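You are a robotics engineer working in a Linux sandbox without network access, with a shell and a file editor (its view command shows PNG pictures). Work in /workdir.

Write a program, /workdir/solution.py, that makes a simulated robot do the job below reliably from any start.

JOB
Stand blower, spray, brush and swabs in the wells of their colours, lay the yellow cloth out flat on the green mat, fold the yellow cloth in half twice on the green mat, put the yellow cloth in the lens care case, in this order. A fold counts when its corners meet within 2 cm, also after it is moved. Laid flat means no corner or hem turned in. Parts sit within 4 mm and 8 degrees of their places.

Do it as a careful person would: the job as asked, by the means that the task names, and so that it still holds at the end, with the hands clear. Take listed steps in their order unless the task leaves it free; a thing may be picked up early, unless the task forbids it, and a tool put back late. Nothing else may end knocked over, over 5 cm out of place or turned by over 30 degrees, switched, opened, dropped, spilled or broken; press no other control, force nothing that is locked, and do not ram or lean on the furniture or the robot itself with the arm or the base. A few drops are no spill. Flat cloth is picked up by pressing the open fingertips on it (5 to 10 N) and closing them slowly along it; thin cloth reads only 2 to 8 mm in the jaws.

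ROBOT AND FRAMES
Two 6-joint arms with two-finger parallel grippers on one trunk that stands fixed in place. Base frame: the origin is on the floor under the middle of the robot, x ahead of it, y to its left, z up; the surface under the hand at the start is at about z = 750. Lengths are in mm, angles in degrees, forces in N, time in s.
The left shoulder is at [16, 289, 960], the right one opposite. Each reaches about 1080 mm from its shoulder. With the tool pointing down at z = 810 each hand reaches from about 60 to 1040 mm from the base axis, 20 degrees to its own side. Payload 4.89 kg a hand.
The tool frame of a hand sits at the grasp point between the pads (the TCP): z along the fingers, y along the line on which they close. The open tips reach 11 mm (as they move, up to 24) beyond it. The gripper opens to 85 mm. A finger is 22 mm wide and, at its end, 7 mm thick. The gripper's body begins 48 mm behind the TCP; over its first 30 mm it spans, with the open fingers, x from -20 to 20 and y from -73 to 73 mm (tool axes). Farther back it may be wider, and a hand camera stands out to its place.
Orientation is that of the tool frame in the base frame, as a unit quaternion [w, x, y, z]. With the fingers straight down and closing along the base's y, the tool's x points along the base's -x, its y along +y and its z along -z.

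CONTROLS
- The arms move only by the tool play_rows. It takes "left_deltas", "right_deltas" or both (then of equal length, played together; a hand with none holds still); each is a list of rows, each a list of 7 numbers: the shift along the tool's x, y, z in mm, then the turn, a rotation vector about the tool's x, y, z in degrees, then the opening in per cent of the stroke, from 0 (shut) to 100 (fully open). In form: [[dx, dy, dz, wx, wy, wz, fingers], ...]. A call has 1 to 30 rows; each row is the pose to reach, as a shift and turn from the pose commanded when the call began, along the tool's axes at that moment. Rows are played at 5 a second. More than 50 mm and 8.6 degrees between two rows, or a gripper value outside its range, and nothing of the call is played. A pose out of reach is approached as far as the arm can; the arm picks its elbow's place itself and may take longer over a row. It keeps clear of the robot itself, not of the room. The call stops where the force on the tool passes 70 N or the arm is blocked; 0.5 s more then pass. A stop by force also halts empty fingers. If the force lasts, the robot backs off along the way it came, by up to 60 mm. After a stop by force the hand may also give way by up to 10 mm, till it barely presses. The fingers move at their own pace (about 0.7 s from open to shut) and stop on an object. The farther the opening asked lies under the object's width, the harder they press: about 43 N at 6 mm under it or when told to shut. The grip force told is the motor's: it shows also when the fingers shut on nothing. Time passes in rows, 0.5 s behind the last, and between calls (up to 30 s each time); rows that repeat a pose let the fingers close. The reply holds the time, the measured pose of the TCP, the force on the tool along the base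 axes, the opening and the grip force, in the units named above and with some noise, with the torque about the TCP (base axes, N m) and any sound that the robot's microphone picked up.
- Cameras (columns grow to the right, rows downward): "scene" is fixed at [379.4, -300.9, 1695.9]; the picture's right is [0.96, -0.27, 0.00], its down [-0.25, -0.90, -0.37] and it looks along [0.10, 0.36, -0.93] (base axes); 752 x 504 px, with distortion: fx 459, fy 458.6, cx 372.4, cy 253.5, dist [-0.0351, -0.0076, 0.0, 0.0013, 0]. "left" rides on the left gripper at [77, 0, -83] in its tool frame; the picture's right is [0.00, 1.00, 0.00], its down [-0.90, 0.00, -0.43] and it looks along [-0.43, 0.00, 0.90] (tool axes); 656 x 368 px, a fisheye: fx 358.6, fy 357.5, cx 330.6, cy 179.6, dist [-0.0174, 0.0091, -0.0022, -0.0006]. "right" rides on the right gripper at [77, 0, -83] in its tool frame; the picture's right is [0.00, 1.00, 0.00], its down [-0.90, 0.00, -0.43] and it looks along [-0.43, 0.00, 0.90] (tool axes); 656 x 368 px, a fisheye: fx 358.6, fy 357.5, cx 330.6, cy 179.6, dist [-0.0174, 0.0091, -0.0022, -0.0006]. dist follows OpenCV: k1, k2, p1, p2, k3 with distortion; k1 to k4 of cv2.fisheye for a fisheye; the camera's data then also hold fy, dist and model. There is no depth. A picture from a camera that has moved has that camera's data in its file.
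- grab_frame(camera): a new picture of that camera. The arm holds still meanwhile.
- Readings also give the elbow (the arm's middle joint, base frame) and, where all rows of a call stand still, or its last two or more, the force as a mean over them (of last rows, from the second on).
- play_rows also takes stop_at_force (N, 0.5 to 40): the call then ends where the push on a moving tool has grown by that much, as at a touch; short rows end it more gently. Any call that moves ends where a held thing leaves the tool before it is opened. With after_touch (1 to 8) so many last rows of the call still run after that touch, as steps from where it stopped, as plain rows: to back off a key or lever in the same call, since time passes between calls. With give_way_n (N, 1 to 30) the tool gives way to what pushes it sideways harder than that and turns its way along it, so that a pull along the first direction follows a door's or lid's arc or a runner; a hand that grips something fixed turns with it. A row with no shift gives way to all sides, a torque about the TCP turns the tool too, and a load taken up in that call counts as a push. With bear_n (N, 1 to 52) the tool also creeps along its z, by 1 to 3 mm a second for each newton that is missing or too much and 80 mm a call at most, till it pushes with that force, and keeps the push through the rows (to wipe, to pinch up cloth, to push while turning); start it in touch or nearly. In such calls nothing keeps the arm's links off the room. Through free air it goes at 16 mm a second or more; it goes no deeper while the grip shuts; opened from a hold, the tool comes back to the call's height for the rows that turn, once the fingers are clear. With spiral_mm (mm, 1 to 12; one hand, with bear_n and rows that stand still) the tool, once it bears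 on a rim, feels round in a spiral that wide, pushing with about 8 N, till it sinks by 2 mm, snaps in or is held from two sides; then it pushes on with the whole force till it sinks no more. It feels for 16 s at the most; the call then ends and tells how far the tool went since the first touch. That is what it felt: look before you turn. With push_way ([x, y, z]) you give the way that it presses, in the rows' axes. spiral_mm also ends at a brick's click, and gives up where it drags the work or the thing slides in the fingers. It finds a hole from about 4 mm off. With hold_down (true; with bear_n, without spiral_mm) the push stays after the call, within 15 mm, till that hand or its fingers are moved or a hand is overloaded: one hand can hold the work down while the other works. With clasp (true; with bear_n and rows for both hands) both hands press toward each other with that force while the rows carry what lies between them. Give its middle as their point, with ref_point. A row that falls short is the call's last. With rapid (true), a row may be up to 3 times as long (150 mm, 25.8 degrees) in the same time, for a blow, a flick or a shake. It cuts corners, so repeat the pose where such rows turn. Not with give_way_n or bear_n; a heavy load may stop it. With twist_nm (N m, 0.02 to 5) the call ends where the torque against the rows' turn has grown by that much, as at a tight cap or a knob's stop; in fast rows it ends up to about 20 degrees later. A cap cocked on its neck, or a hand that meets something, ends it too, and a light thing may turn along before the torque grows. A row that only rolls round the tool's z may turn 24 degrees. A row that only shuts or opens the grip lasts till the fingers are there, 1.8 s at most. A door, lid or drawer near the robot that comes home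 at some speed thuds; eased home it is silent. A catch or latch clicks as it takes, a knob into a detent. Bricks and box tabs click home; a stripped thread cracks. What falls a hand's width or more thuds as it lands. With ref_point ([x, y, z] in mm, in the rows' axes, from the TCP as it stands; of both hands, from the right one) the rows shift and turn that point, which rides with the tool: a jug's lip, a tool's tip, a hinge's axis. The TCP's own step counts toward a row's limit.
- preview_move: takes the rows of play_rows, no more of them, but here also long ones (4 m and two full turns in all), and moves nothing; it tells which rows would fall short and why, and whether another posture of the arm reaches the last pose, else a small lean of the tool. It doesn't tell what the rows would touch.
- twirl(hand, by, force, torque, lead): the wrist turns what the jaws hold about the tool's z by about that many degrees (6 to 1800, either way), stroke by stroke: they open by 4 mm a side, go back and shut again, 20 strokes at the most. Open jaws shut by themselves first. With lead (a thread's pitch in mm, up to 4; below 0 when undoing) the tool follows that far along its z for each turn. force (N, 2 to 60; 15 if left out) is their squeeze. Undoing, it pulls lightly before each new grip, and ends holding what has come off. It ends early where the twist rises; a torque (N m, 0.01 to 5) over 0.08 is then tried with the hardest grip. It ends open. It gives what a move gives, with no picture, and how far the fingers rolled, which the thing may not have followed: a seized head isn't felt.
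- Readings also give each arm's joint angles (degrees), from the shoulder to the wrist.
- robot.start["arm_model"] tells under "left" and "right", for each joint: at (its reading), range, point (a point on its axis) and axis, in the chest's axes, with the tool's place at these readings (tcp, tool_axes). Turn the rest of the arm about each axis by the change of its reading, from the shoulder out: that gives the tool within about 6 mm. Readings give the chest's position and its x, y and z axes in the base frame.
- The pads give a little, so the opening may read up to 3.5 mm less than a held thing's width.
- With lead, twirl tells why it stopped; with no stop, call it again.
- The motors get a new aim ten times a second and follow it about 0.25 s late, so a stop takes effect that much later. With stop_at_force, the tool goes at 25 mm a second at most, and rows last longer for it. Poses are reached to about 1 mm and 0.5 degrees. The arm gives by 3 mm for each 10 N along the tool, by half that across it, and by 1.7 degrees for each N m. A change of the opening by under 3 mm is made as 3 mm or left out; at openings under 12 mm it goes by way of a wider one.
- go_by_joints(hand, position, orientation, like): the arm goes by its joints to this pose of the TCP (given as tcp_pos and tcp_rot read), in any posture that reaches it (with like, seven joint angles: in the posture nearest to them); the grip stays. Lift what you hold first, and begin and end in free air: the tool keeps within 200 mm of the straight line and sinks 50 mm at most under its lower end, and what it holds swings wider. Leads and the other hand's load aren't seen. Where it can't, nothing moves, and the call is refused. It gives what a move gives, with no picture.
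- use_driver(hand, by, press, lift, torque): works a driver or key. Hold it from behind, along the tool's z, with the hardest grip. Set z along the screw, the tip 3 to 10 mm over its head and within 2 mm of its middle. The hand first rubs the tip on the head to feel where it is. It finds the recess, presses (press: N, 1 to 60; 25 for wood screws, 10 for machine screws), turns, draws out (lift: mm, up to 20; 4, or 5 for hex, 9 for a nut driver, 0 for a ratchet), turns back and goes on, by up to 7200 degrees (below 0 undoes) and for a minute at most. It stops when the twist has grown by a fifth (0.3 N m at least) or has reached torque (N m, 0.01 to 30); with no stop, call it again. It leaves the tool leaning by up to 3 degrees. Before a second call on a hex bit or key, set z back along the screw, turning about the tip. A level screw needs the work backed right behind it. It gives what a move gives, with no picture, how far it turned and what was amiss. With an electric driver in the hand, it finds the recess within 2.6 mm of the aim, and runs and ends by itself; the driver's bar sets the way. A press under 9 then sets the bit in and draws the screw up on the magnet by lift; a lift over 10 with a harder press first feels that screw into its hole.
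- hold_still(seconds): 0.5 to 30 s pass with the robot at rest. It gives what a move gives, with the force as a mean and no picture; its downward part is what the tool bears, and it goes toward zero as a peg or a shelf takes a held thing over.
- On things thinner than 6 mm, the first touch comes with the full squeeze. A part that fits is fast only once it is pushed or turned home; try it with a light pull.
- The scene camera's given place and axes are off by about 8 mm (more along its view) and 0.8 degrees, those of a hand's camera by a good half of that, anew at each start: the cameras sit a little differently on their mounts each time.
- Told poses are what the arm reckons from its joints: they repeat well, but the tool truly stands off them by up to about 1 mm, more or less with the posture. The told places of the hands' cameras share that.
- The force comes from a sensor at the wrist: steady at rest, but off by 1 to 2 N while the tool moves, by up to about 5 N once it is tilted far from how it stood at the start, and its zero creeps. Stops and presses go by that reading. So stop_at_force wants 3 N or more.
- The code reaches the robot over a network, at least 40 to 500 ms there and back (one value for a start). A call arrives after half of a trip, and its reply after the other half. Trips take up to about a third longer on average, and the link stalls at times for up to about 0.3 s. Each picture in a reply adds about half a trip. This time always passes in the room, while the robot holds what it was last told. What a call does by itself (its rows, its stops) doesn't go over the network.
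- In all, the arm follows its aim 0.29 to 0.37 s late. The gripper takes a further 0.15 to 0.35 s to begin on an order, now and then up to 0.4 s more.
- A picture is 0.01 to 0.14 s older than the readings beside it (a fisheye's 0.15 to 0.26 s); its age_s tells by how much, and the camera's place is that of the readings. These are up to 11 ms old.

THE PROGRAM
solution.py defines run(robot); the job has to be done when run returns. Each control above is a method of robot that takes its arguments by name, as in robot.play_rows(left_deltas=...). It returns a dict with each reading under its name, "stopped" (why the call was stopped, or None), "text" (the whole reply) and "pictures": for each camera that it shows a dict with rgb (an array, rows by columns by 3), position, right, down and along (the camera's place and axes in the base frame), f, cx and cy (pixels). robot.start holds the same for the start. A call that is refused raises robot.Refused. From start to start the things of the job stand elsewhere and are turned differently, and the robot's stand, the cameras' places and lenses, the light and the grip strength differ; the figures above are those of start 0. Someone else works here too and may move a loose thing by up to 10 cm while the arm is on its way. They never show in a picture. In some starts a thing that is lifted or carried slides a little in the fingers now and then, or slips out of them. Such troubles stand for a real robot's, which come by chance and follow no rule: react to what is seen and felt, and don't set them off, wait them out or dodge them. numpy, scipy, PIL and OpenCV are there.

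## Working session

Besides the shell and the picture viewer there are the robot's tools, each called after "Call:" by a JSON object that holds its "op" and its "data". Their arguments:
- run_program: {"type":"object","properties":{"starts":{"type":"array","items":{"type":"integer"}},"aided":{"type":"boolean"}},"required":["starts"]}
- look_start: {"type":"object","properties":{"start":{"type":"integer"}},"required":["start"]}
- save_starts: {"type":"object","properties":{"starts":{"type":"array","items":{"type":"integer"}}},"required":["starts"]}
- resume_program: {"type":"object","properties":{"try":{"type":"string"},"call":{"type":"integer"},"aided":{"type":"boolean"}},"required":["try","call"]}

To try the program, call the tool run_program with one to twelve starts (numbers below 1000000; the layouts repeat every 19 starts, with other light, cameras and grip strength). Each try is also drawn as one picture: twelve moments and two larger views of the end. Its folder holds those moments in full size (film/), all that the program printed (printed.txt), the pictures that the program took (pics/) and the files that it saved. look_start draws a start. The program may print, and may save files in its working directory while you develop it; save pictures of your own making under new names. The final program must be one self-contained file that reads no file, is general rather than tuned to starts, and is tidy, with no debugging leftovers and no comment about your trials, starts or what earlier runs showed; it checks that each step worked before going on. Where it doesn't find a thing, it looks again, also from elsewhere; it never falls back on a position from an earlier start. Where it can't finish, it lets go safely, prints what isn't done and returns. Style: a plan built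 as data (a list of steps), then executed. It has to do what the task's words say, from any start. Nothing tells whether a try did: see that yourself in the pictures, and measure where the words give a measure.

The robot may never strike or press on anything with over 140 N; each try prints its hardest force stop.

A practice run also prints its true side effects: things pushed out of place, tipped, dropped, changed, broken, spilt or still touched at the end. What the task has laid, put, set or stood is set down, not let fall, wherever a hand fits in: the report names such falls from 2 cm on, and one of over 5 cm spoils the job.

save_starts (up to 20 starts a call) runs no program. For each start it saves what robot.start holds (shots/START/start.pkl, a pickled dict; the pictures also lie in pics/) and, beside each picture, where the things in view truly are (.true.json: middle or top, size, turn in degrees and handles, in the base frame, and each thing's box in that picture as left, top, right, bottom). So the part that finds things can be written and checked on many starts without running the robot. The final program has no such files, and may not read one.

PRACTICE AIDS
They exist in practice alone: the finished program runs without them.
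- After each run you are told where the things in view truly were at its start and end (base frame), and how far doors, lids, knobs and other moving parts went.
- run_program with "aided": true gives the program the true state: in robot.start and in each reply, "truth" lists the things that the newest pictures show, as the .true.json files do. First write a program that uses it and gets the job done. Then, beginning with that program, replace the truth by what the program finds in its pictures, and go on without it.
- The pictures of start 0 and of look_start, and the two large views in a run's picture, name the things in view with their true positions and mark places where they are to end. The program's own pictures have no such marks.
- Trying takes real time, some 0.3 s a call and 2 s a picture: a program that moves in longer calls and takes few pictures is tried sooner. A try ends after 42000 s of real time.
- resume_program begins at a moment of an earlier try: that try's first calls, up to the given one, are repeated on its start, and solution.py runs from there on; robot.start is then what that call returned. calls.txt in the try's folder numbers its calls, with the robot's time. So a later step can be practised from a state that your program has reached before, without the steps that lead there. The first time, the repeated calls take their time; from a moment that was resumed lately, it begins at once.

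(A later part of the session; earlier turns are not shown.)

Call:
{"op": "run_program", "data": {"starts": [190,191,192,193,195,196,199,200,201,204,206,208], "aided": true}}

```text
start 190: the program ran to its end; ended at 496 s after 229 calls; force stops 0; side effects: none; picture: runs/038_start190/film.png
truly, at the start (base frame, mm): lens care case middle [581.0, 244.0, 766.0], turned -1.0 degrees; orange air blower middle [425.0, -238.0, 799.0], turned 104.0 degrees; blue spray bottle middle [510.0, -295.0, 791.0], turned 121.0 degrees; green lens brush middle [509.0, -173.0, 794.0], turned -173.0 degrees; purple swab tube middle [445.0, -330.0, 787.0], turned 134.0 degrees; yellow cloth middle [618.0, -223.0, 764.0], its own corners [[629.0, -134.0, 751.0], [566.0, -193.0, 751.0], [543.0, -328.0, 751.0], [720.0, -211.0, 751.0]], 39% lying open; green mat top [544.0, 60.0, 752.0], turned -90.0 degrees; lens care case top [580.0, 206.0, 757.0], turned -1.0 degrees; lens cap middle [783.0, -383.0, 822.0], turned -78.0 degrees; tilt foot middle [826.0, -306.0, 857.0], turned -78.0 degrees; focus ring middle [792.0, -381.0, 822.0], turned to 20.0 degrees (shut 0.0, open 120.0); rubber foot middle [880.0, -395.0, 868.0], turned -78.0 degrees; rubber foot middle [831.0, -172.0, 868.0], turned -78.0 degrees; projector middle [917.0, -270.0, 810.0], turned -78.0 degrees; precision screwdriver middle [957.0, -523.0, 757.0], turned 39.0 degrees; red video plug middle [568.0, -653.0, 756.0], turned 0.0 degrees
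truly, at the end (base frame, mm): lens care case middle [579.0, 240.0, 766.0], turned -1.0 degrees; orange air blower middle [513.0, 340.0, 804.0], turned 136.0 degrees; blue spray bottle middle [562.0, 339.0, 797.0], turned 128.0 degrees; green lens brush middle [607.0, 339.0, 799.0], turned -170.0 degrees; purple swab tube middle [651.0, 339.0, 792.0], turned 136.0 degrees; yellow cloth middle [580.0, 204.0, 762.0], its own corners [[522.0, 147.0, 765.0], [534.0, 153.0, 759.0], [516.0, 151.0, 761.0], [514.0, 150.0, 763.0]], 27% lying open; green mat top [544.0, 60.0, 752.0], turned -90.0 degrees; lens care case top [579.0, 203.0, 757.0], turned -1.0 degrees; white power plug middle [441.0, -653.0, 755.0], turned 0.0 degrees; white power plug middle [483.0, -653.0, 755.0], turned 0.0 degrees; red video plug middle [526.0, -653.0, 756.0], turned 0.0 degrees; red video plug middle [568.0, -653.0, 756.0], turned 0.0 degrees; folded orange t-shirt middle [255.0, 781.0, 750.0], turned -1.0 degrees; white power lead middle [462.0, -781.0, 753.0]; red video lead middle [547.0, -781.0, 753.0]
truly, parts that move: focus ring turns from 0 (shut) to 120 (open) degrees: 20 at the start, 20 to 20 on the way, 20 at the end; console power button slides from 0 (shut) to 2 (open) mm: -0 at the start, -0 to -0 on the way, -0 at the end
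0 left

start 191: the program ran to its end; ended at 710 s after 305 calls; force stops 0; side effects: none; picture: runs/038_start191/film.png
truly, at the start (base frame, mm): lens care case middle [565.0, 177.0, 766.0], turned 69.0 degrees; orange air blower middle [445.0, -235.0, 799.0], turned 171.0 degrees; blue spray bottle middle [514.0, -249.0, 791.0], turned 105.0 degrees; green lens brush middle [437.0, -326.0, 794.0], turned -83.0 degrees; purple swab tube middle [509.0, -396.0, 787.0], turned -1.0 degrees; yellow cloth middle [639.0, -291.0, 763.0], its own corners [[627.0, -197.0, 751.0], [578.0, -267.0, 751.0], [566.0, -381.0, 751.0], [752.0, -284.0, 751.0]], 40% lying open; green mat top [544.0, 10.0, 752.0], turned -90.0 degrees; lens care case top [600.0, 164.0, 757.0], turned 69.0 degrees; lens cap middle [783.0, -433.0, 822.0], turned -78.0 degrees; focus ring middle [792.0, -431.0, 822.0], turned to 20.0 degrees (shut 0.0, open 120.0); red video plug middle [526.0, -703.0, 756.0], turned 0.0 degrees; red video plug middle [568.0, -703.0, 756.0], turned 0.0 degrees; tilt foot middle [826.0, -356.0, 857.0], turned -78.0 degrees; white power plug middle [483.0, -703.0, 755.0], turned 0.0 degrees; white power plug middle [441.0, -703.0, 755.0], turned 0.0 degrees; console power button middle [824.0, 57.0, 788.0], slid to -0.0 (shut 0.0, open 2.0)
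truly, at the end (base frame, mm): lens care case middle [564.0, 177.0, 766.0], turned 68.0 degrees; orange air blower middle [448.0, 150.0, 806.0], turned 101.0 degrees; blue spray bottle middle [466.0, 196.0, 798.0], turned 109.0 degrees; green lens brush middle [483.0, 239.0, 800.0], turned -98.0 degrees; purple swab tube middle [500.0, 280.0, 793.0], turned 2.0 degrees; yellow cloth middle [600.0, 169.0, 762.0], its own corners [[617.0, 90.0, 771.0], [626.0, 100.0, 768.0], [643.0, 102.0, 759.0], [621.0, 88.0, 766.0]], 28% lying open; green mat top [544.0, 10.0, 752.0], turned -90.0 degrees; lens care case top [599.0, 163.0, 757.0], turned 68.0 degrees; white power plug middle [441.0, -703.0, 755.0], turned 0.0 degrees; folded orange t-shirt middle [258.0, 740.0, 771.0], turned 1.0 degrees; white power plug middle [483.0, -703.0, 755.0], turned 0.0 degrees; folded orange t-shirt middle [255.0, 731.0, 750.0], turned -1.0 degrees; red video plug middle [526.0, -703.0, 756.0], turned 0.0 degrees; red video plug middle [568.0, -703.0, 756.0], turned 0.0 degrees; white power lead middle [462.0, -831.0, 753.0]
truly, parts that move: focus ring turns from 0 (shut) to 120 (open) degrees: 20 at the start, 20 to 20 on the way, 20 at the end; console power button slides from 0 (shut) to 2 (open) mm: -0 at the start, -0 to -0 on the way, -0 at the end
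0 left

start 192: the program ran to its end; ended at 846 s after 409 calls; force stops 0; side effects: lk cloth is still touched; picture: runs/038_start192/film.png
truly, at the start (base frame, mm): lens care case middle [632.0, 308.0, 765.0], turned 0.0 degrees; orange air blower middle [570.0, -324.0, 799.0], turned -5.0 degrees; blue spray bottle middle [489.0, -293.0, 791.0], turned -83.0 degrees; green lens brush middle [546.0, -163.0, 794.0], turned 32.0 degrees; purple swab tube middle [628.0, -374.0, 787.0], turned 69.0 degrees; yellow cloth middle [674.0, -245.0, 764.0], its own corners [[681.0, -145.0, 751.0], [632.0, -225.0, 751.0], [621.0, -288.0, 782.0], [767.0, -212.0, 753.0]], 33% lying open; green mat top [594.0, 60.0, 752.0], turned -90.0 degrees; lens care case top [632.0, 270.0, 757.0], turned 0.0 degrees; lens cap middle [833.0, -383.0, 822.0], turned -78.0 degrees; focus ring middle [842.0, -381.0, 822.0], turned to 20.0 degrees (shut 0.0, open 120.0); tilt foot middle [876.0, -306.0, 857.0], turned -78.0 degrees; rubber foot middle [881.0, -172.0, 868.0], turned -78.0 degrees; red video plug middle [618.0, -653.0, 756.0], turned 0.0 degrees; red video plug middle [576.0, -653.0, 756.0], turned 0.0 degrees; console power button middle [874.0, 107.0, 788.0], slid to -0.0 (shut 0.0, open 2.0); white power plug middle [533.0, -653.0, 755.0], turned 0.0 degrees
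truly, at the end (base frame, mm): lens care case middle [631.0, 352.0, 765.0], turned 0.0 degrees; blue spray bottle middle [613.0, 449.0, 797.0], turned -83.0 degrees; green lens brush middle [658.0, 449.0, 799.0], turned 32.0 degrees; purple swab tube middle [702.0, 450.0, 792.0], turned 68.0 degrees; yellow cloth middle [589.0, 47.0, 755.0], its own corners [[483.0, -80.0, 753.0], [698.0, -75.0, 753.0], [694.0, 172.0, 753.0], [481.0, 167.0, 753.0]], 89% lying open; green mat top [594.0, 60.0, 752.0], turned -90.0 degrees; lens care case top [632.0, 314.0, 756.0], turned 0.0 degrees; console power button middle [874.0, 107.0, 788.0], slid to -0.0 (shut 0.0, open 2.0); rubber foot middle [881.0, -172.0, 868.0], turned -78.0 degrees; dust filter middle [965.0, -125.0, 817.0], turned -78.0 degrees; tilt foot middle [876.0, -306.0, 857.0], turned -78.0 degrees; lens cap middle [833.0, -383.0, 822.0], turned -78.0 degrees; focus ring middle [842.0, -381.0, 822.0], turned to 20.0 degrees (shut 0.0, open 120.0); remote control middle [820.0, 500.0, 759.0], turned -6.0 degrees; games console middle [1008.0, 215.0, 777.0], turned -90.0 degrees; projector middle [967.0, -270.0, 810.0], turned -78.0 degrees
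truly, parts that move: focus ring turns from 0 (shut) to 120 (open) degrees: 20 at the start, 20 to 20 on the way, 20 at the end; console power button slides from 0 (shut) to 2 (open) mm: -0 at the start, -0 to -0 on the way, -0 at the end
late

start 193: the program ran to its end; ended at 738 s after 362 calls; force stops 0; side effects: none; picture: runs/038_start193/film.png
truly, at the start (base frame, mm): lens care case middle [794.0, 278.0, 765.0], turned 92.0 degrees; orange air blower middle [616.0, -124.0, 799.0], turned -109.0 degrees; blue spray bottle middle [660.0, -202.0, 791.0], turned -82.0 degrees; green lens brush middle [684.0, -360.0, 794.0], turned -44.0 degrees; purple swab tube middle [646.0, -422.0, 787.0], turned -69.0 degrees; yellow cloth middle [736.0, -294.0, 764.0], its own corners [[749.0, -208.0, 751.0], [680.0, -265.0, 751.0], [675.0, -355.0, 811.0], [849.0, -325.0, 752.0]], 36% lying open; green mat top [694.0, 60.0, 752.0], turned -90.0 degrees; lens care case top [831.0, 280.0, 756.0], turned 92.0 degrees; lens cap middle [933.0, -383.0, 822.0], turned -78.0 degrees; focus ring middle [942.0, -381.0, 822.0], turned to 20.0 degrees (shut 0.0, open 120.0); tilt foot middle [976.0, -306.0, 857.0], turned -78.0 degrees; rubber foot middle [981.0, -172.0, 868.0], turned -78.0 degrees; console power button middle [974.0, 107.0, 788.0], slid to -0.0 (shut 0.0, open 2.0); rubber foot middle [1030.0, -395.0, 868.0], turned -78.0 degrees; white power plug middle [633.0, -653.0, 755.0], turned 0.0 degrees; red video plug middle [676.0, -653.0, 756.0], turned 0.0 degrees
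truly, at the end (base frame, mm): lens care case middle [790.0, 289.0, 765.0], turned 90.0 degrees; orange air blower middle [692.0, 222.0, 806.0], turned -74.0 degrees; blue spray bottle middle [692.0, 272.0, 798.0], turned -144.0 degrees; green lens brush middle [692.0, 317.0, 800.0], turned -48.0 degrees; purple swab tube middle [692.0, 361.0, 792.0], turned -79.0 degrees; yellow cloth middle [828.0, 283.0, 761.0], its own corners [[884.0, 338.0, 767.0], [871.0, 354.0, 766.0], [873.0, 353.0, 756.0], [879.0, 337.0, 756.0]], 27% lying open; green mat top [694.0, 60.0, 752.0], turned -90.0 degrees; lens care case top [828.0, 289.0, 756.0], turned 90.0 degrees; folded orange t-shirt middle [408.0, 790.0, 771.0], turned 1.0 degrees; folded orange t-shirt middle [405.0, 781.0, 750.0], turned -1.0 degrees; white power plug middle [591.0, -653.0, 755.0], turned 0.0 degrees; white power plug middle [633.0, -653.0, 755.0], turned 0.0 degrees
truly, parts that move: focus ring turns from 0 (shut) to 120 (open) degrees: 20 at the start, 20 to 20 on the way, 20 at the end; console power button slides from 0 (shut) to 2 (open) mm: -0 at the start, -0 to -0 on the way, -0 at the end; brown spares box right lid wing turns from 90 (shut) to 0 (open) degrees: 0 at the start, 0 to 0 on the way, 0 at the end; brown spares box lid flap turns from 90 (shut) to 0 (open) degrees: 0 at the start, 0 to 0 on the way, 0 at the end
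0 left

start 195: the program ran to its end; ended at 845 s after 374 calls; force stops 0; side effects: lk cloth is still touched; picture: runs/038_start195/film.png
truly, at the start (base frame, mm): lens care case middle [655.0, 334.0, 765.0], turned 18.0 degrees; orange air blower middle [534.0, -201.0, 799.0], turned 83.0 degrees; blue spray bottle middle [614.0, -150.0, 791.0], turned 131.0 degrees; green lens brush middle [590.0, -218.0, 794.0], turned -27.0 degrees; purple swab tube middle [609.0, -388.0, 787.0], turned -173.0 degrees; yellow cloth middle [719.0, -285.0, 763.0], its own corners [[709.0, -178.0, 751.0], [659.0, -261.0, 751.0], [654.0, -389.0, 759.0], [792.0, -293.0, 751.0]], 38% lying open; green mat top [644.0, 60.0, 752.0], turned -90.0 degrees; lens care case top [667.0, 298.0, 756.0], turned 18.0 degrees; lens cap middle [883.0, -383.0, 822.0], turned -78.0 degrees; tilt foot middle [926.0, -306.0, 857.0], turned -78.0 degrees; focus ring middle [892.0, -381.0, 822.0], turned to 20.0 degrees (shut 0.0, open 120.0); rubber foot middle [931.0, -172.0, 868.0], turned -78.0 degrees; projector middle [1017.0, -270.0, 810.0], turned -78.0 degrees; red video plug middle [668.0, -653.0, 756.0], turned 0.0 degrees; red video plug middle [626.0, -653.0, 756.0], turned 0.0 degrees; white power plug middle [583.0, -653.0, 755.0], turned 0.0 degrees
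truly, at the end (base frame, mm): lens care case middle [652.0, 374.0, 765.0], turned 19.0 degrees; orange air blower middle [554.0, 444.0, 804.0], turned 95.0 degrees; blue spray bottle middle [601.0, 461.0, 797.0], turned 118.0 degrees; green lens brush middle [644.0, 476.0, 799.0], turned -26.0 degrees; purple swab tube middle [686.0, 490.0, 792.0], turned -165.0 degrees; yellow cloth middle [662.0, 333.0, 761.0], its own corners [[624.0, 260.0, 763.0], [631.0, 260.0, 763.0], [637.0, 261.0, 758.0], [626.0, 262.0, 775.0]], 25% lying open; green mat top [644.0, 60.0, 752.0], turned -90.0 degrees; lens care case top [664.0, 339.0, 756.0], turned 19.0 degrees; remote control middle [870.0, 500.0, 759.0], turned -6.0 degrees; console power button middle [924.0, 107.0, 788.0], slid to -0.0 (shut 0.0, open 2.0); white power plug middle [541.0, -653.0, 755.0], turned 0.0 degrees; microfibre cloth middle [1053.0, 498.0, 753.0], its own corners [[960.0, 595.0, 753.0], [954.0, 410.0, 753.0], [1140.0, 403.0, 753.0], [1146.0, 588.0, 753.0]], 100% lying open; games console middle [1058.0, 215.0, 777.0], turned -90.0 degrees; white power plug middle [583.0, -653.0, 755.0], turned 0.0 degrees; red video plug middle [626.0, -653.0, 756.0], turned 0.0 degrees; white power lead middle [562.0, -781.0, 753.0]
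truly, parts that move: focus ring turns from 0 (shut) to 120 (open) degrees: 20 at the start, 20 to 20 on the way, 20 at the end; console power button slides from 0 (shut) to 2 (open) mm: -0 at the start, -0 to -0 on the way, -0 at the end; brown spares box lid flap turns from 90 (shut) to 0 (open) degrees: 0 at the start, 0 to 0 on the way, 0 at the end; brown spares box right lid wing turns from 90 (shut) to 0 (open) degrees: 0 at the start, 0 to 0 on the way, 0 at the end
late

start 196: the program ran to its end; ended at 618 s after 262 calls; force stops 0; side effects: none; picture: runs/038_start196/film.png
truly, at the start (base frame, mm): lens care case middle [779.0, 188.0, 766.0], turned -112.0 degrees; orange air blower middle [614.0, -219.0, 799.0], turned 144.0 degrees; blue spray bottle middle [587.0, -312.0, 791.0], turned 30.0 degrees; green lens brush middle [746.0, -441.0, 794.0], turned 32.0 degrees; purple swab tube middle [692.0, -414.0, 787.0], turned -162.0 degrees; yellow cloth middle [755.0, -267.0, 765.0], its own corners [[762.0, -189.0, 751.0], [713.0, -253.0, 751.0], [686.0, -376.0, 751.0], [854.0, -250.0, 751.0]], 39% lying open; green mat top [694.0, 10.0, 752.0], turned -90.0 degrees; lens care case top [744.0, 202.0, 757.0], turned -112.0 degrees; white power plug middle [591.0, -703.0, 755.0], turned 0.0 degrees; white power plug middle [633.0, -703.0, 755.0], turned 0.0 degrees; red video plug middle [676.0, -703.0, 756.0], turned 0.0 degrees; red video plug middle [718.0, -703.0, 756.0], turned 0.0 degrees; console power button middle [974.0, 57.0, 788.0], slid to -0.0 (shut 0.0, open 2.0); lens cap middle [933.0, -433.0, 822.0], turned -78.0 degrees; focus ring middle [942.0, -431.0, 822.0], turned to 20.0 degrees (shut 0.0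, open 120.0); tilt foot middle [976.0, -356.0, 857.0], turned -77.0 degrees
truly, at the end (base frame, mm): lens care case middle [779.0, 188.0, 766.0], turned -112.0 degrees; orange air blower middle [896.0, 215.0, 805.0], turned 163.0 degrees; blue spray bottle middle [876.0, 168.0, 799.0], turned 27.0 degrees; green lens brush middle [861.0, 127.0, 802.0], turned 29.0 degrees; purple swab tube middle [844.0, 85.0, 795.0], turned -164.0 degrees; yellow cloth middle [746.0, 200.0, 761.0], its own corners [[781.0, 124.0, 764.0], [777.0, 132.0, 758.0], [776.0, 124.0, 760.0], [778.0, 123.0, 762.0]], 27% lying open; green mat top [694.0, 10.0, 752.0], turned -90.0 degrees; lens care case top [744.0, 202.0, 757.0], turned -112.0 degrees; folded orange t-shirt middle [408.0, 740.0, 771.0], turned 1.0 degrees; folded orange t-shirt middle [405.0, 731.0, 750.0], turned -1.0 degrees; brown spares box right lid wing middle [125.0, 656.0, 741.0], turned to 0.0 degrees (shut 90.0, open 0.0); brown spares box lid flap middle [221.0, 755.0, 741.0], turned to 0.0 degrees (shut 90.0, open 0.0); white power plug middle [591.0, -703.0, 755.0], turned 0.0 degrees; brown spares box lid middle [122.0, 755.0, 741.0], turned to -0.0 degrees (shut 90.0, open 0.0); white power plug middle [633.0, -703.0, 755.0], turned 0.0 degrees
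truly, parts that move: console power button slides from 0 (shut) to 2 (open) mm: -0 at the start, -0 to -0 on the way, -0 at the end; focus ring turns from 0 (shut) to 120 (open) degrees: 20 at the start, 20 to 20 on the way, 20 at the end; brown spares box lid flap turns from 90 (shut) to 0 (open) degrees: 0 at the start, 0 to 0 on the way, 0 at the end; brown spares box lid turns from 90 (shut) to 0 (open) degrees: -0 at the start, -0 to -0 on the way, -0 at the end; brown spares box right lid wing turns from 90 (shut) to 0 (open) degrees: 0 at the start, 0 to 0 on the way, 0 at the end
0 left

start 199: the program ran to its end; ended at 778 s after 332 calls; force stops 0; side effects: none; picture: runs/038_start199/film.png
truly, at the start (base frame, mm): lens care case middle [654.0, 270.0, 766.0], turned -32.0 degrees; orange air blower middle [741.0, -389.0, 799.0], turned -37.0 degrees; blue spray bottle middle [555.0, -219.0, 791.0], turned 171.0 degrees; green lens brush middle [639.0, -288.0, 794.0], turned -128.0 degrees; purple swab tube middle [632.0, -375.0, 787.0], turned -41.0 degrees; yellow cloth middle [724.0, -220.0, 764.0], its own corners [[700.0, -135.0, 751.0], [674.0, -226.0, 751.0], [705.0, -349.0, 751.0], [828.0, -178.0, 752.0]], 43% lying open; green mat top [644.0, 60.0, 752.0], turned -90.0 degrees; lens care case top [634.0, 239.0, 757.0], turned -32.0 degrees; lens cap middle [883.0, -383.0, 822.0], turned -78.0 degrees; focus ring middle [892.0, -381.0, 822.0], turned to 20.0 degrees (shut 0.0, open 120.0); tilt foot middle [926.0, -306.0, 857.0], turned -78.0 degrees; white power plug middle [541.0, -653.0, 755.0], turned 0.0 degrees; white power plug middle [583.0, -653.0, 755.0], turned 0.0 degrees; rubber foot middle [931.0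, -172.0, 868.0], turned -78.0 degrees; red video plug middle [626.0, -653.0, 756.0], turned 0.0 degrees; red video plug middle [668.0, -653.0, 756.0], turned 0.0 degrees
truly, at the end (base frame, mm): lens care case middle [649.0, 266.0, 766.0], turned -32.0 degrees; orange air blower middle [644.0, 385.0, 804.0], turned -2.0 degrees; blue spray bottle middle [686.0, 358.0, 797.0], turned -138.0 degrees; green lens brush middle [724.0, 335.0, 800.0], turned -94.0 degrees; purple swab tube middle [761.0, 312.0, 793.0], turned -1.0 degrees; yellow cloth middle [631.0, 228.0, 762.0], its own corners [[551.0, 224.0, 772.0], [561.0, 209.0, 774.0], [560.0, 200.0, 758.0], [546.0, 222.0, 758.0]], 28% lying open; green mat top [644.0, 60.0, 752.0], turned -90.0 degrees; lens care case top [630.0, 234.0, 757.0], turned -32.0 degrees; white power plug middle [541.0, -653.0, 755.0], turned 0.0 degrees; folded orange t-shirt middle [358.0, 790.0, 771.0], turned 1.0 degrees; folded orange t-shirt middle [355.0, 781.0, 750.0], turned -1.0 degrees; white power plug middle [583.0, -653.0, 755.0], turned 0.0 degrees; red video plug middle [626.0, -653.0, 756.0], turned 0.0 degrees; white power lead middle [562.0, -781.0, 753.0]; red video plug middle [668.0, -653.0, 756.0], turned 0.0 degrees
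truly, parts that move: focus ring turns from 0 (shut) to 120 (open) degrees: 20 at the start, 20 to 20 on the way, 20 at the end; console power button slides from 0 (shut) to 2 (open) mm: -0 at the start, -0 to -0 on the way, -0 at the end; brown spares box right lid wing turns from 90 (shut) to 0 (open) degrees: 0 at the start, 0 to 0 on the way, 0 at the end; brown spares box lid flap turns from 90 (shut) to 0 (open) degrees: 0 at the start, 0 to 0 on the way, 0 at the end
0 left

start 200: the program ran to its end; ended at 549 s after 256 calls; force stops 0; side effects: none; picture: runs/038_start200/film.png
truly, at the start (base frame, mm): lens care case middle [677.0, 358.0, 764.0], turned -167.0 degrees; orange air blower middle [550.0, -219.0, 799.0], turned -122.0 degrees; blue spray bottle middle [656.0, -496.0, 791.0], turned -118.0 degrees; green lens brush middle [639.0, -184.0, 794.0], turned -177.0 degrees; purple swab tube middle [548.0, -328.0, 787.0], turned 178.0 degrees; yellow cloth middle [724.0, -309.0, 765.0], its own corners [[720.0, -208.0, 751.0], [664.0, -280.0, 751.0], [680.0, -420.0, 780.0], [819.0, -265.0, 754.0]], 38% lying open; green mat top [644.0, 10.0, 752.0], turned -90.0 degrees; lens care case top [668.0, 395.0, 755.0], turned -167.0 degrees; lens cap middle [883.0, -433.0, 822.0], turned -78.0 degrees; focus ring middle [892.0, -431.0, 822.0], turned to 20.0 degrees (shut 0.0, open 120.0); tilt foot middle [926.0, -356.0, 857.0], turned -77.0 degrees; rubber foot middle [931.0, -222.0, 868.0], turned -78.0 degrees; red video plug middle [668.0, -703.0, 756.0], turned 0.0 degrees; red video plug middle [626.0, -703.0, 756.0], turned 0.0 degrees; white power plug middle [583.0, -703.0, 755.0], turned 0.0 degrees; white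 power plug middle [541.0, -703.0, 755.0], turned 0.0 degrees
truly, at the end (base frame, mm): lens care case middle [677.0, 358.0, 764.0], turned -167.0 degrees; orange air blower middle [765.0, 278.0, 804.0], turned -126.0 degrees; blue spray bottle middle [716.0, 267.0, 796.0], turned -114.0 degrees; green lens brush middle [672.0, 257.0, 799.0], turned -166.0 degrees; purple swab tube middle [629.0, 246.0, 792.0], turned -178.0 degrees; yellow cloth middle [670.0, 401.0, 759.0], its own corners [[609.0, 457.0, 758.0], [599.0, 432.0, 764.0], [597.0, 435.0, 763.0], [602.0, 448.0, 757.0]], 28% lying open; green mat top [644.0, 10.0, 752.0], turned -90.0 degrees; lens care case top [668.0, 395.0, 755.0], turned -167.0 degrees; folded orange t-shirt middle [358.0, 740.0, 771.0], turned 1.0 degrees; folded orange t-shirt middle [355.0, 731.0, 750.0], turned -1.0 degrees; white power plug middle [541.0, -703.0, 755.0], turned 0.0 degrees; white power plug middle [583.0, -703.0, 755.0], turned 0.0 degrees; red video plug middle [626.0, -703.0, 756.0], turned 0.0 degrees
truly, parts that move: focus ring turns from 0 (shut) to 120 (open) degrees: 20 at the start, 20 to 20 on the way, 20 at the end; console power button slides from 0 (shut) to 2 (open) mm: -0 at the start, -0 to -0 on the way, -0 at the end; brown spares box lid flap turns from 90 (shut) to 0 (open) degrees: 0 at the start, 0 to 0 on the way, 0 at the end; brown spares box right lid wing turns from 90 (shut) to 0 (open) degrees: 0 at the start, 0 to 0 on the way, 0 at the end
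0 left

start 201: the program ran to its end; ended at 707 s after 304 calls; force stops 0; side effects: none; picture: runs/038_start201/film.png
truly, at the start (base frame, mm): lens care case middle [635.0, 244.0, 766.0], turned -118.0 degrees; orange air blower middle [485.0, -208.0, 799.0], turned -145.0 degrees; blue spray bottle middle [476.0, -395.0, 791.0], turned -52.0 degrees; green lens brush middle [478.0, -319.0, 794.0], turned -140.0 degrees; purple swab tube middle [405.0, -113.0, 787.0], turned 56.0 degrees; yellow cloth middle [648.0, -225.0, 767.0], its own corners [[638.0, -135.0, 751.0], [592.0, -211.0, 751.0], [638.0, -351.0, 788.0], [716.0, -186.0, 753.0]], 37% lying open; green mat top [544.0, 60.0, 752.0], turned -90.0 degrees; lens care case top [602.0, 262.0, 757.0], turned -118.0 degrees; lens cap middle [783.0, -383.0, 822.0], turned -78.0 degrees; focus ring middle [792.0, -381.0, 822.0], turned to 20.0 degrees (shut 0.0, open 120.0); tilt foot middle [826.0, -306.0, 857.0], turned -78.0 degrees; rubber foot middle [880.0, -395.0, 868.0], turned -78.0 degrees; rubber foot middle [831.0, -172.0, 868.0], turned -78.0 degrees; projector middle [917.0, -270.0, 810.0], turned -78.0 degrees; red video plug middle [568.0, -653.0, 756.0], turned 0.0 degrees; red video plug middle [526.0, -653.0, 756.0], turned 0.0 degrees
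truly, at the end (base frame, mm): lens care case middle [633.0, 243.0, 766.0], turned -118.0 degrees; orange air blower middle [752.0, 258.0, 806.0], turned -142.0 degrees; blue spray bottle middle [729.0, 213.0, 799.0], turned -52.0 degrees; green lens brush middle [708.0, 173.0, 802.0], turned -143.0 degrees; purple swab tube middle [687.0, 135.0, 795.0], turned 57.0 degrees; yellow cloth middle [601.0, 260.0, 761.0], its own corners [[531.0, 221.0, 758.0], [530.0, 237.0, 758.0], [526.0, 230.0, 763.0], [525.0, 224.0, 758.0]], 27% lying open; green mat top [544.0, 60.0, 752.0], turned -90.0 degrees; lens care case top [600.0, 260.0, 757.0], turned -118.0 degrees; white power plug middle [441.0, -653.0, 755.0], turned 0.0 degrees; white power plug middle [483.0, -653.0, 755.0], turned 0.0 degrees; red video plug middle [526.0, -653.0, 756.0], turned 0.0 degrees; folded orange t-shirt middle [258.0, 790.0, 771.0], turned 1.0 degrees; red video plug middle [568.0, -653.0, 756.0], turned 0.0 degrees; folded orange t-shirt middle [255.0, 781.0, 750.0], turned -1.0 degrees; white power lead middle [462.0, -781.0, 753.0]; red video lead middle [547.0, -781.0, 753.0]
truly, parts that move: focus ring turns from 0 (shut) to 120 (open) degrees: 20 at the start, 20 to 20 on the way, 20 at the end; console power button slides from 0 (shut) to 2 (open) mm: -0 at the start, -0 to -0 on the way, -0 at the end
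0 left

start 204: the program ran to its end; ended at 774 s after 368 calls; force stops 0; side effects: none; picture: runs/038_start204/film.png
truly, at the start (base frame, mm): lens care case middle [593.0, 179.0, 766.0], turned 41.0 degrees; orange air blower middle [369.0, -424.0, 799.0], turned -86.0 degrees; blue spray bottle middle [392.0, -312.0, 791.0], turned 153.0 degrees; green lens brush middle [392.0, -261.0, 794.0], turned -102.0 degrees; purple swab tube middle [485.0, -331.0, 787.0], turned 89.0 degrees; yellow cloth middle [565.0, -315.0, 765.0], its own corners [[552.0, -213.0, 751.0], [506.0, -296.0, 751.0], [501.0, -393.0, 788.0], [642.0, -314.0, 751.0]], 32% lying open; green mat top [494.0, 10.0, 752.0], turned -90.0 degrees; lens care case top [618.0, 151.0, 757.0], turned 41.0 degrees; lens cap middle [733.0, -433.0, 822.0], turned -78.0 degrees; focus ring middle [742.0, -431.0, 822.0], turned to 20.0 degrees (shut 0.0, open 120.0); tilt foot middle [776.0, -356.0, 857.0], turned -77.0 degrees; console power button middle [774.0, 57.0, 788.0], slid to -0.0 (shut 0.0, open 2.0); rubber foot middle [781.0, -222.0, 868.0], turned -78.0 degrees; rubber foot middle [830.0, -445.0, 868.0], turned -78.0 degrees; red video plug middle [476.0, -703.0, 756.0], turned 0.0 degrees; red video plug middle [518.0, -703.0, 756.0], turned 0.0 degrees
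truly, at the end (base frame, mm): lens care case middle [582.0, 331.0, 765.0], turned 42.0 degrees; orange air blower middle [466.0, 357.0, 804.0], turned -84.0 degrees; blue spray bottle middle [502.0, 391.0, 797.0], turned 90.0 degrees; green lens brush middle [535.0, 421.0, 799.0], turned -103.0 degrees; purple swab tube middle [568.0, 451.0, 792.0], turned 110.0 degrees; yellow cloth middle [487.0, -1.0, 754.0], its own corners [[611.0, -124.0, 753.0], [367.0, -123.0, 757.0], [364.0, 122.0, 753.0], [604.0, 114.0, 762.0]], 100% lying open; green mat top [494.0, 10.0, 752.0], turned -90.0 degrees; lens care case top [607.0, 303.0, 756.0], turned 42.0 degrees; white power plug middle [391.0, -703.0, 755.0], turned 0.0 degrees; white power plug middle [433.0, -703.0, 755.0], turned 0.0 degrees; red video plug middle [476.0, -703.0, 756.0], turned 0.0 degrees; folded orange t-shirt middle [208.0, 740.0, 771.0], turned 1.0 degrees; red video plug middle [518.0, -703.0, 756.0], turned 0.0 degrees; folded orange t-shirt middle [205.0, 731.0, 750.0], turned -1.0 degrees; white power lead middle [412.0, -831.0, 753.0]; red video lead middle [497.0, -831.0, 753.0]
truly, parts that move: focus ring turns from 0 (shut) to 120 (open) degrees: 20 at the start, 20 to 20 on the way, 20 at the end; console power button slides from 0 (shut) to 2 (open) mm: -0 at the start, -0 to -0 on the way, -0 at the end
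trouble the yellow cloth does not lie flat
Cannot lay the cloth out flat: the yellow cloth does not lie flat
7 left

start 206: the program ran to its end; ended at 630 s after 300 calls; force stops 0; side effects: none; picture: runs/038_start206/film.png
truly, at the start (base frame, mm): lens care case middle [718.0, 335.0, 764.0], turned -176.0 degrees; orange air blower middle [590.0, -203.0, 799.0], turned -51.0 degrees; blue spray bottle middle [669.0, -206.0, 791.0], turned -21.0 degrees; green lens brush middle [670.0, -489.0, 794.0], turned 11.0 degrees; purple swab tube middle [626.0, -326.0, 787.0], turned 119.0 degrees; yellow cloth middle [785.0, -330.0, 765.0], its own corners [[777.0, -229.0, 751.0], [725.0, -305.0, 751.0], [754.0, -456.0, 770.0], [852.0, -302.0, 751.0]], 38% lying open; green mat top [694.0, 10.0, 752.0], turned -90.0 degrees; lens care case top [715.0, 373.0, 755.0], turned -176.0 degrees
truly, at the end (base frame, mm): lens care case middle [718.0, 335.0, 764.0], turned -176.0 degrees; orange air blower middle [793.0, 243.0, 804.0], turned -46.0 degrees; blue spray bottle middle [744.0, 240.0, 796.0], turned -20.0 degrees; green lens brush middle [698.0, 236.0, 799.0], turned 14.0 degrees; purple swab tube middle [654.0, 232.0, 792.0], turned 122.0 degrees; yellow cloth middle [718.0, 378.0, 760.0], its own corners [[653.0, 327.0, 767.0], [671.0, 327.0, 762.0], [670.0, 314.0, 757.0], [649.0, 327.0, 756.0]], 27% lying open; green mat top [694.0, 10.0, 752.0], turned -90.0 degrees; lens care case top [715.0, 373.0, 755.0], turned -176.0 degrees; folded orange t-shirt middle [408.0, 740.0, 771.0], turned 1.0 degrees; folded orange t-shirt middle [405.0, 731.0, 750.0], turned -1.0 degrees; brown spares box right lid wing middle [125.0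, 656.0, 741.0], turned to 0.0 degrees (shut 90.0, open 0.0); brown spares box lid flap middle [221.0, 755.0, 741.0], turned to 0.0 degrees (shut 90.0, open 0.0); white power plug middle [591.0, -703.0, 755.0], turned 0.0 degrees; brown spares box lid middle [122.0, 755.0, 741.0], turned to -0.0 degrees (shut 90.0, open 0.0); white power plug middle [633.0, -703.0, 755.0], turned 0.0 degrees
truly, parts that move: brown spares box right lid wing turns from 90 (shut) to 0 (open) degrees: 0 at the start, 0 to 0 on the way, 0 at the end; brown spares box lid flap turns from 90 (shut) to 0 (open) degrees: 0 at the start, 0 to 0 on the way, 0 at the end; brown spares box lid turns from 90 (shut) to 0 (open) degrees: -0 at the start, -0 to -0 on the way, -0 at the end; focus ring turns from 0 (shut) to 120 (open) degrees: 20 at the start, 20 to 20 on the way, 20 at the end; console power button slides from 0 (shut) to 2 (open) mm: -0 at the start, -0 to -0 on the way, -0 at the end
0 left

start 208: the program ran to its end; ended at 836 s after 336 calls; force stops 0; side effects: lk cloth is still touched; picture: runs/038_start208/film.png
truly, at the start (base frame, mm): lens care case middle [513.0, 549.0, 764.0], turned 167.0 degrees; orange air blower middle [489.0, -274.0, 799.0], turned 163.0 degrees; blue spray bottle middle [579.0, -292.0, 791.0], turned 11.0 degrees; green lens brush middle [493.0, -43.0, 794.0], turned 140.0 degrees; purple swab tube middle [403.0, -245.0, 787.0], turned -176.0 degrees; yellow cloth middle [576.0, -195.0, 773.0], its own corners [[574.0, -117.0, 751.0], [551.0, -200.0, 751.0], [545.0, -308.0, 780.0], [663.0, -168.0, 752.0]], 29% lying open; green mat top [494.0, 160.0, 752.0], turned -90.0 degrees; lens care case top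 [521.0, 585.0, 755.0], turned 167.0 degrees; rubber foot middle [781.0, -72.0, 868.0], turned -78.0 degrees; tilt foot middle [776.0, -206.0, 857.0], turned -78.0 degrees; lens cap middle [733.0, -283.0, 822.0], turned -78.0 degrees; focus ring middle [742.0, -281.0, 822.0], turned to 20.0 degrees (shut 0.0, open 120.0); console power button middle [774.0, 207.0, 788.0], slid to -0.0 (shut 0.0, open 2.0); rubber foot middle [830.0, -295.0, 868.0], turned -78.0 degrees; dust filter middle [865.0, -25.0, 817.0], turned -78.0 degrees; projector middle [867.0, -170.0, 810.0], turned -78.0 degrees
truly, at the end (base frame, mm): lens care case middle [513.0, 549.0, 764.0], turned 167.0 degrees; orange air blower middle [558.0, 438.0, 804.0], turned 140.0 degrees; blue spray bottle middle [509.0, 450.0, 796.0], turned 32.0 degrees; green lens brush middle [465.0, 460.0, 799.0], turned 142.0 degrees; purple swab tube middle [421.0, 469.0, 792.0], turned -176.0 degrees; yellow cloth middle [480.0, 145.0, 755.0], its own corners [[368.0, 24.0, 758.0], [581.0, 21.0, 765.0], [591.0, 265.0, 753.0], [376.0, 268.0, 753.0]], 89% lying open; green mat top [494.0, 160.0, 752.0], turned -90.0 degrees; lens care case top [521.0, 585.0, 755.0], turned 167.0 degrees; console power button middle [774.0, 207.0, 788.0], slid to -0.0 (shut 0.0, open 2.0); tilt foot middle [776.0, -206.0, 857.0], turned -78.0 degrees; dust filter middle [865.0, -25.0, 817.0], turned -78.0 degrees; lens cap middle [733.0, -283.0, 822.0], turned -78.0 degrees; focus ring middle [742.0, -281.0, 822.0], turned to 20.0 degrees (shut 0.0, open 120.0); remote control middle [720.0, 600.0, 759.0], turned -6.0 degrees; games console middle [908.0, 315.0, 777.0], turned -90.0 degrees; projector middle [867.0, -170.0,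 810.0], turned -78.0 degrees
truly, parts that move: focus ring turns from 0 (shut) to 120 (open) degrees: 20 at the start, 20 to 20 on the way, 20 at the end; console power button slides from 0 (shut) to 2 (open) mm: -0 at the start, -0 to -0 on the way, -0 at the end; hub power knob turns from 0 (shut) to 90 (open) degrees: 0 at the start, 0 to 0 on the way, 0 at the end
late
```

```bash
cd /workdir; for s in 190 191 192 193 195 196 199 200 201 204 206 208; do echo "== $s"; grep -E "\] (V |DONE (stand the swabs|lay|check the items before)|GAPS|SETBACK|TROUBLE|MISHAP|LATE|TAUT2|SCOOP|SIGHT)" runs/038_start$s/log.txt | sed 's/array//g; s/Traceback.*//' | cut -c1-150 | grep -v "GAPS hanging"; done
```

```text
== 190
[0 0.0|0] V {'tol1': [20, 22], 'tol2': 35, 'roll': 0, 'flip': 3, 'peer': True}
[74 171.6|620] DONE stand the swabs in its well
[93 204.3|762] DONE check the items before the cloth
[134 298.4|1392] DONE lay the cloth out flat
[146 330.6|1683] GAPS held [246, 248, 2, 7, 245, 247] [2.9, 2.9]
[152 340.5|1760] GAPS fold1 [246, 248, 2, 7, 245, 247] [127.8  247.78] 34.49 0.97
[170 379.6|2114] TAUT2 85.58 91.79 [2.9, 3.2]
[174 390.3|2277] GAPS held [20, 16, 22, 33, 39, 7] [2.3, 3.2]
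[180 399.9|2364] GAPS fold2 [24, 11, 16, 33, 39, 6] [142.86 125.2 ] 0.92
[197 437.4|2545] SCOOP 3.5 [552.28  42.14 756.57]
[200 441.1|2591] GAPS hang [19, 19, 15, 19, 24, 12] 3.5
[207 454.9|2749] GAPS laid [15, 8, 9, 18, 21, 3] [-0.7 -0.2  0.8] 3.5 -0.37 -90
[212 463.7|2820] GAPS tray [16, 8, 8, 18, 21, 3] [140.25 129.5 ] 0.95
[228 492.7|2964] GAPS tray [15, 8, 9, 18, 21, 3] [140.71 129.85] 0.95
== 191
[0 0.0|0] V {'tol1': [20, 22], 'tol2': 35, 'roll': 25, 'flip': 3, 'peer': True}
[73 176.1|588] DONE stand the swabs in its well
[95 223.9|771] DONE check the items before the cloth
[160 385.7|1887] DONE lay the cloth out flat
[172 421.2|2190] GAPS held [4, 247, 244, 247, 244, 5] [2.4, 2.8]
[178 432.1|2275] GAPS fold1 [4, 247, 244, 247, 244, 5] [127.29 251.58] 35.02 0.97
[196 479.8|2728] TAUT2 85.78 95.24 [4.1, 4.1]
[201 493.0|2943] GAPS held [16, 30, 6, 17, 11, 23] [4.1, 4.1]
[207 503.7|3012] GAPS fold2 [16, 30, 8, 17, 11, 23] [139.7  127.94] 0.93
[224 545.9|3250] SCOOP 2.0 [553.29  -3.23 756.87]
[241 579.3|3479] SCOOP 2.4 [544.07  -5.91 756.77]
[256 611.5|3685] SCOOP 11.6 [532.53  -6.84 756.47]
[273 645.0|3914] SCOOP 3.2 [520.    -8.74 756.37]
[276 649.4|3984] GAPS hang [14, 37, 17, 29, 21, 27] 3.2
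[283 664.1|4203] GAPS laid [15, 31, 7, 19, 14, 28] [ 0.  -1.4  0.9] 3.2 68.75 -90
[288 672.2|4277] GAPS tray [15, 31, 7, 18, 14, 27] [132.81 145.41] 0.91
[304 705.9|4439] GAPS tray [14, 31, 7, 19, 13, 27] [132.69 145.77] 0.91
== 192
[0 0.0|0] V {'tol1': [20, 22], 'tol2': 35, 'roll': 0, 'flip': -3, 'peer': True}
[98 204.2|701] DONE stand the swabs in its well
[117 232.4|803] DONE check the items before the cloth
[182 371.7|1790] DONE lay the cloth out flat
[194 402.4|2063] GAPS held [5, 249, 246, 244, 241, 4] [2.9, 2.4]
[200 411.6|2122] GAPS fold1 [6, 249, 246, 244, 241, 4] [128.86 251.32] 34.35 0.97
[243 491.2|2843] SETBACK fold the cloth in half again Spoiled() 
[248 500.4|2865] DONE check the items before the cloth
[309 635.5|3930] DONE lay the cloth out flat
[321 665.9|4244] GAPS held [2, 248, 247, 246, 245, 3] [2.4, 2.9]
[327 675.1|4304] GAPS fold1 [2, 248, 247, 246, 245, 3] [128.42 253.13] 34.31 0.97
[372 765.8|5126] SETBACK fold the cloth in half again Spoiled() 
[377 775.0|5157] DONE check the items before the cloth
[402 829.2|5540] DONE lay the cloth out flat
[409 845.9|5640] LATE
== 193
[0 0.0|0] V {'tol1': [20, 22], 'tol2': 35, 'roll': 25, 'flip': -3, 'peer': True}
[40 82.3|301] SIGHT Sight(foot=([641.05, -13.93, 766.78]), axis=([0.18, 0.97, 0.18])) 79.76
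[51 105.5|360] SIGHT Sight(foot=([665.17,  18.54, 768.08]), axis=([-0.69,  0.71,  0.17])) 80.35
[158 346.8|1294] DONE stand the swabs in its well
[177 378.3|1386] DONE check the items before the cloth
[245 516.1|2340] DONE lay the cloth out flat
[257 546.1|2593] GAPS held [6, 249, 243, 243, 237, 14] [2.7, 2.3]
[263 554.9|2639] GAPS fold1 [6, 249, 244, 243, 238, 13] [128.2 251.7] 34.49 0.97
[281 594.4|3015] TAUT2 86.06 95.33 [3.1, 4.0]
[286 605.9|3192] GAPS held [25, 27, 24, 12, 29, 21] [3.1, 4.0]
[292 614.5|3250] GAPS fold2 [25, 26, 18, 11, 25, 20] [142.72 125.12] 0.93
[309 649.3|3424] SCOOP 2.3 [706.18  45.89 756.37]
[326 677.0|3615] SCOOP 3.6 [690.67  44.72 756.27]
[329 680.6|3668] GAPS hang [24, 22, 25, 12, 35, 26] 3.6
[336 694.4|3868] GAPS laid [20, 21, 10, 9, 21, 17] [-1.4  2.1  1.3] 4.0 -86.27 90
[343 702.5|3915] GAPS tray [21, 21, 11, 9, 21, 17] [129.83 145.41] 0.93
[361 734.3|4069] GAPS tray [21, 22, 12, 10, 21, 17] [130.71 145.93] 0.93
== 195
[0 0.0|0] V {'tol1': [20, 22], 'tol2': 35, 'roll': 25, 'flip': 3, 'peer': True}
[87 215.4|764] DONE stand the swabs in its well
[106 247.4|865] DONE check the items before the cloth
[176 405.8|1966] DONE lay the cloth out flat
[188 439.4|2305] GAPS held [246, 249, 2, 4, 246, 248] [2.4, 2.8]
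[194 449.4|2378] GAPS fold1 [246, 249, 2, 4, 246, 248] [127.22 248.9 ] 34.65 0.98
[239 541.6|3272] SETBACK fold the cloth in half again Spoiled() 
[244 552.2|3300] DONE check the items before the cloth
[299 671.6|4029] DONE lay the cloth out flat
[311 704.8|4353] GAPS held [243, 250, 13, 8, 240, 247] [2.4, 2.4]
[317 714.6|4420] GAPS fold1 [243, 250, 13, 7, 240, 246] [127.83 251.21] 34.37 0.97
[335 765.0|4900] TAUT2 86.92 105.3 [3.6, 3.6]
[340 778.0|5096] GAPS held [5, 9, 12, 9, 14, 16] [3.6, 3.2]
[346 787.7|5168] GAPS fold2 [5, 9, 12, 9, 13, 16] [133.98 125.33] 0.97
[363 826.0|5345] SCOOP 4.0 [648.56  50.91 756.67]
[366 830.0|5418] GAPS hang [3, 22, 32, 21, 32, 51] 4.0
[373 843.9|5595] GAPS laid [7, 14, 12, 8, 13, 20] [-0.8  0.4 -0.3] 4.0 19.39 -90
[374 845.3|5609] LATE
== 196
[0 0.0|0] V {'tol1': [20, 22], 'tol2': 35, 'roll': 0, 'flip': -3, 'peer': True}
[111 268.2|879] DONE stand the swabs in its well
[130 305.3|984] DONE check the items before the cloth
[167 401.7|1634] DONE lay the cloth out flat
[179 436.3|1976] GAPS held [245, 250, 3, 7, 243, 248] [2.7, 2.3]
[185 446.7|2054] GAPS fold1 [243, 250, 2, 8, 241, 248] [127.08 250.51] 34.29 0.98
[203 489.8|2480] TAUT2 85.04 96.59 [2.7, 3.5]
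[207 501.2|2610] GAPS held [16, 7, 3, 9, 17, 7] [3.1, 3.1]
[213 511.3|2671] GAPS fold2 [17, 8, 3, 9, 17, 7] [129.   130.61] 0.97
[230 553.2|2919] SCOOP 3.9 [695.98  -1.09 756.17]
[233 557.4|2968] GAPS hang [23, 20, 9, 9, 22, 15] 3.9
[240 571.8|3095] GAPS laid [10, 6, 3, 8, 11, 4] [-1.1 -0.4 -1.5] 3.5 68.31 -90
[245 579.6|3166] GAPS tray [11, 6, 3, 8, 11, 4] [134.13 133.86] 0.96
[261 613.0|3306] GAPS tray [11, 6, 4, 8, 10, 3] [134.61 133.55] 0.96
== 199
[0 0.0|0] V {'tol1': [20, 22], 'tol2': 35, 'roll': 25, 'flip': 3, 'peer': True}
[113 299.3|1007] DONE stand the swabs in its well
[132 337.7|1124] DONE check the items before the cloth
[202 497.5|2155] DONE lay the cloth out flat
[214 532.1|2480] GAPS held [9, 249, 247, 246, 244, 2] [2.3, 2.6]
[220 542.7|2542] GAPS fold1 [9, 247, 246, 244, 244, 1] [128.27 249.54] 34.28 0.98
[238 583.5|2949] TAUT2 85.93 95.08 [3.3, 3.6]
[243 596.5|3147] GAPS held [24, 34, 16, 17, 22, 22] [3.3, 3.6]
[249 606.7|3223] GAPS fold2 [24, 34, 17, 17, 22, 22] [143.36 126.62] 0.93
[266 646.1|3422] SCOOP 2.3 [657.46  45.45 756.47]
[283 679.3|3658] SCOOP 2.6 [644.7   42.91 756.27]
[300 713.9|3943] SCOOP 3.6 [647.23  42.37 756.37]
[303 718.1|4007] GAPS hang [22, 43, 25, 45, 41, 30] 3.6
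[310 733.5|4225] GAPS laid [18, 30, 14, 18, 25, 27] [-1.   0.8 -0.5] 3.6 -31.57 -90
[315 743.6|4304] GAPS tray [18, 30, 14, 18, 25, 27] [148.69 137.54] 0.86
[331 774.1|4433] GAPS tray [18, 29, 15, 18, 25, 26] [148.93 137.7 ] 0.86
== 200
[0 0.0|0] V {'tol1': [20, 22], 'tol2': 35, 'roll': 0, 'flip': -3, 'peer': True}
[98 205.4|674] DONE stand the swabs in its well
[102 210.6|693] DONE check the items before the cloth
[173 374.4|1901] DONE lay the cloth out flat
[185 405.2|2191] GAPS held [244, 248, 2, 4, 243, 247] [2.8, 2.8]
[191 414.3|2273] GAPS fold1 [244, 248, 2, 4, 243, 247] [127.66 250.06] 34.4 0.98
[209 453.4|2608] TAUT2 86.31 104.67 [3.5, 3.8]
[213 463.7|2757] GAPS held [15, 7, 3, 9, 17, 8] [3.5, 3.8]
[219 472.8|2827] GAPS fold2 [16, 8, 3, 9, 17, 9] [132.77 126.98] 0.98
[236 508.9|3024] SCOOP 4.5 [649.77   0.92 755.67]
[239 512.6|3074] GAPS hang [21, 21, 18, 5, 24, 21] 4.5
[246 531.2|3331] GAPS laid [28, 25, 11, 3, 18, 15] [-0.3  0.1 -0.4] 3.8 13.06 90
[251 540.7|3397] GAPS tray [28, 26, 11, 4, 18, 15] [133.62 142.96] 0.92
[255 545.6|3412] GAPS tray [28, 26, 11, 4, 18, 15] [133.56 143.1 ] 0.92
== 201
[0 0.0|0] V {'tol1': [20, 22], 'tol2': 35, 'roll': 25, 'flip': -3, 'peer': True}
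[49 117.6|383] MISHAP stopped in row 4 (right hand): the held thing left the tool; the commanded pose is now the measured one
[66 147.9|457] SIGHT Sight(foot=([ 486.45, -396.15,  749.57]), axis=([-0.04, -0.01,  1.  ])) 2.33
[125 291.5|962] DONE stand the swabs in its well
[145 334.1|1095] DONE check the items before the cloth
[207 479.6|2145] DONE lay the cloth out flat
[219 514.0|2472] GAPS held [19, 249, 247, 236, 235, 5] [2.9, 2.9]
[225 524.4|2523] GAPS fold1 [19, 249, 247, 236, 235, 5] [126.52 251.66] 34.37 0.99
[243 569.7|2970] TAUT2 87.56 90.89 [2.9, 4.4]
[248 582.6|3174] GAPS held [23, 15, 4, 19, 21, 12] [2.9, 4.4]
[254 592.9|3253] GAPS fold2 [22, 14, 3, 19, 21, 12] [135.64 125.52] 0.95
[271 632.8|3460] SCOOP 4.8 [556.37  42.8  756.77]
[274 637.0|3511] GAPS hang [31, 15, 8, 43, 38, 12] 4.8
[282 659.6|3819] GAPS laid [17, 13, 7, 9, 15, 9] [-1.  -1.9  2.2] 4.0 62.74 90
[287 672.1|3914] GAPS tray [17, 11, 7, 10, 15, 7] [133.28 136.56] 0.95
[303 703.4|4054] GAPS tray [16, 11, 7, 9, 14, 8] [133.78 136.89] 0.95
== 204
[0 0.0|0] V {'tol1': [20, 22], 'tol2': 35, 'roll': 0, 'flip': -3, 'peer': True}
[75 157.6|510] DONE stand the swabs in its well
[94 192.1|666] DONE check the items before the cloth
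[173 363.5|1906] DONE lay the cloth out flat
[185 394.3|2199] GAPS held [246, 250, 6, 4, 242, 246] [2.3, 2.9]
[191 403.2|2282] GAPS fold1 [246, 250, 7, 4, 243, 247] [126.77 250.27] 35.76 0.98
[209 435.4|2531] TAUT2 87.0 104.79 [2.3, 8.4]
[213 445.6|2647] GAPS held [18, 106, 105, 119, 117, 19] [2.3, 8.4]
[219 454.4|2698] GAPS fold2 [17, 103, 100, 118, 115, 19] [172.82 154.46] 0.74
[224 464.5|2725] SETBACK fold the cloth in half again Spoiled() 
[229 474.2|2754] DONE check the items before the cloth
[296 629.9|3938] MISHAP the yellow cloth
[364 768.0|4916] TROUBLE the yellow cloth does not lie flat 
== 206
[0 0.0|0] V {'tol1': [20, 22], 'tol2': 35, 'roll': 0, 'flip': 3, 'peer': True}
[98 210.2|723] DONE stand the swabs in its well
[102 215.6|741] DONE check the items before the cloth
[200 430.9|2243] DONE lay the cloth out flat
[212 457.6|2513] GAPS held [12, 252, 246, 240, 234, 7] [2.4, 2.4]
[218 467.3|2567] GAPS fold1 [12, 251, 246, 239, 234, 5] [125.92 252.58] 33.6 0.98
[236 510.3|3007] TAUT2 84.65 103.53 [2.9, 4.0]
[240 520.9|3155] GAPS held [20, 34, 6, 16, 22, 37] [2.9, 4.0]
[246 531.0|3238] GAPS fold2 [20, 34, 7, 16, 22, 37] [143.65 126.37] 0.92
[263 566.6|3415] SCOOP 2.4 [710.83  -0.77 755.67]
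[280 596.2|3609] SCOOP 3.2 [697.45  -3.55 755.47]
[283 599.7|3660] GAPS hang [21, 28, 21, 21, 31, 30] 3.2
[290 613.8|3854] GAPS laid [19, 24, 12, 15, 22, 24] [ 0.3  0.4 -0.2] 3.2 4.56 -90
[295 622.0|3912] GAPS tray [19, 24, 12, 14, 23, 25] [146.94 132.9 ] 0.9
[299 626.9|3924] GAPS tray [19, 24, 12, 14, 23, 25] [146.82 132.68] 0.9
== 208
[0 0.0|0] V {'tol1': [20, 22], 'tol2': 35, 'roll': 0, 'flip': -3, 'peer': True}
[51 121.7|374] SIGHT Sight(foot=([ 580.05, -289.05,  750.88]), axis=([-0.04, -0.04,  1.  ])) 3.06
[109 264.4|1046] DONE stand the swabs in its well
[113 270.8|1064] DONE check the items before the cloth
[158 382.1|1934] DONE lay the cloth out flat
[170 416.8|2298] GAPS held [248, 249, 2, 4, 246, 247] [2.4, 2.4]
[176 427.6|2368] GAPS fold1 [246, 248, 3, 5, 245, 247] [126.45 250.98] 34.65 0.97
[221 540.0|3363] SETBACK fold the cloth in half again Spoiled() 
[226 551.5|3391] DONE check the items before the cloth
[329 815.2|5542] DONE lay the cloth out flat
[336 835.5|5662] LATE
```

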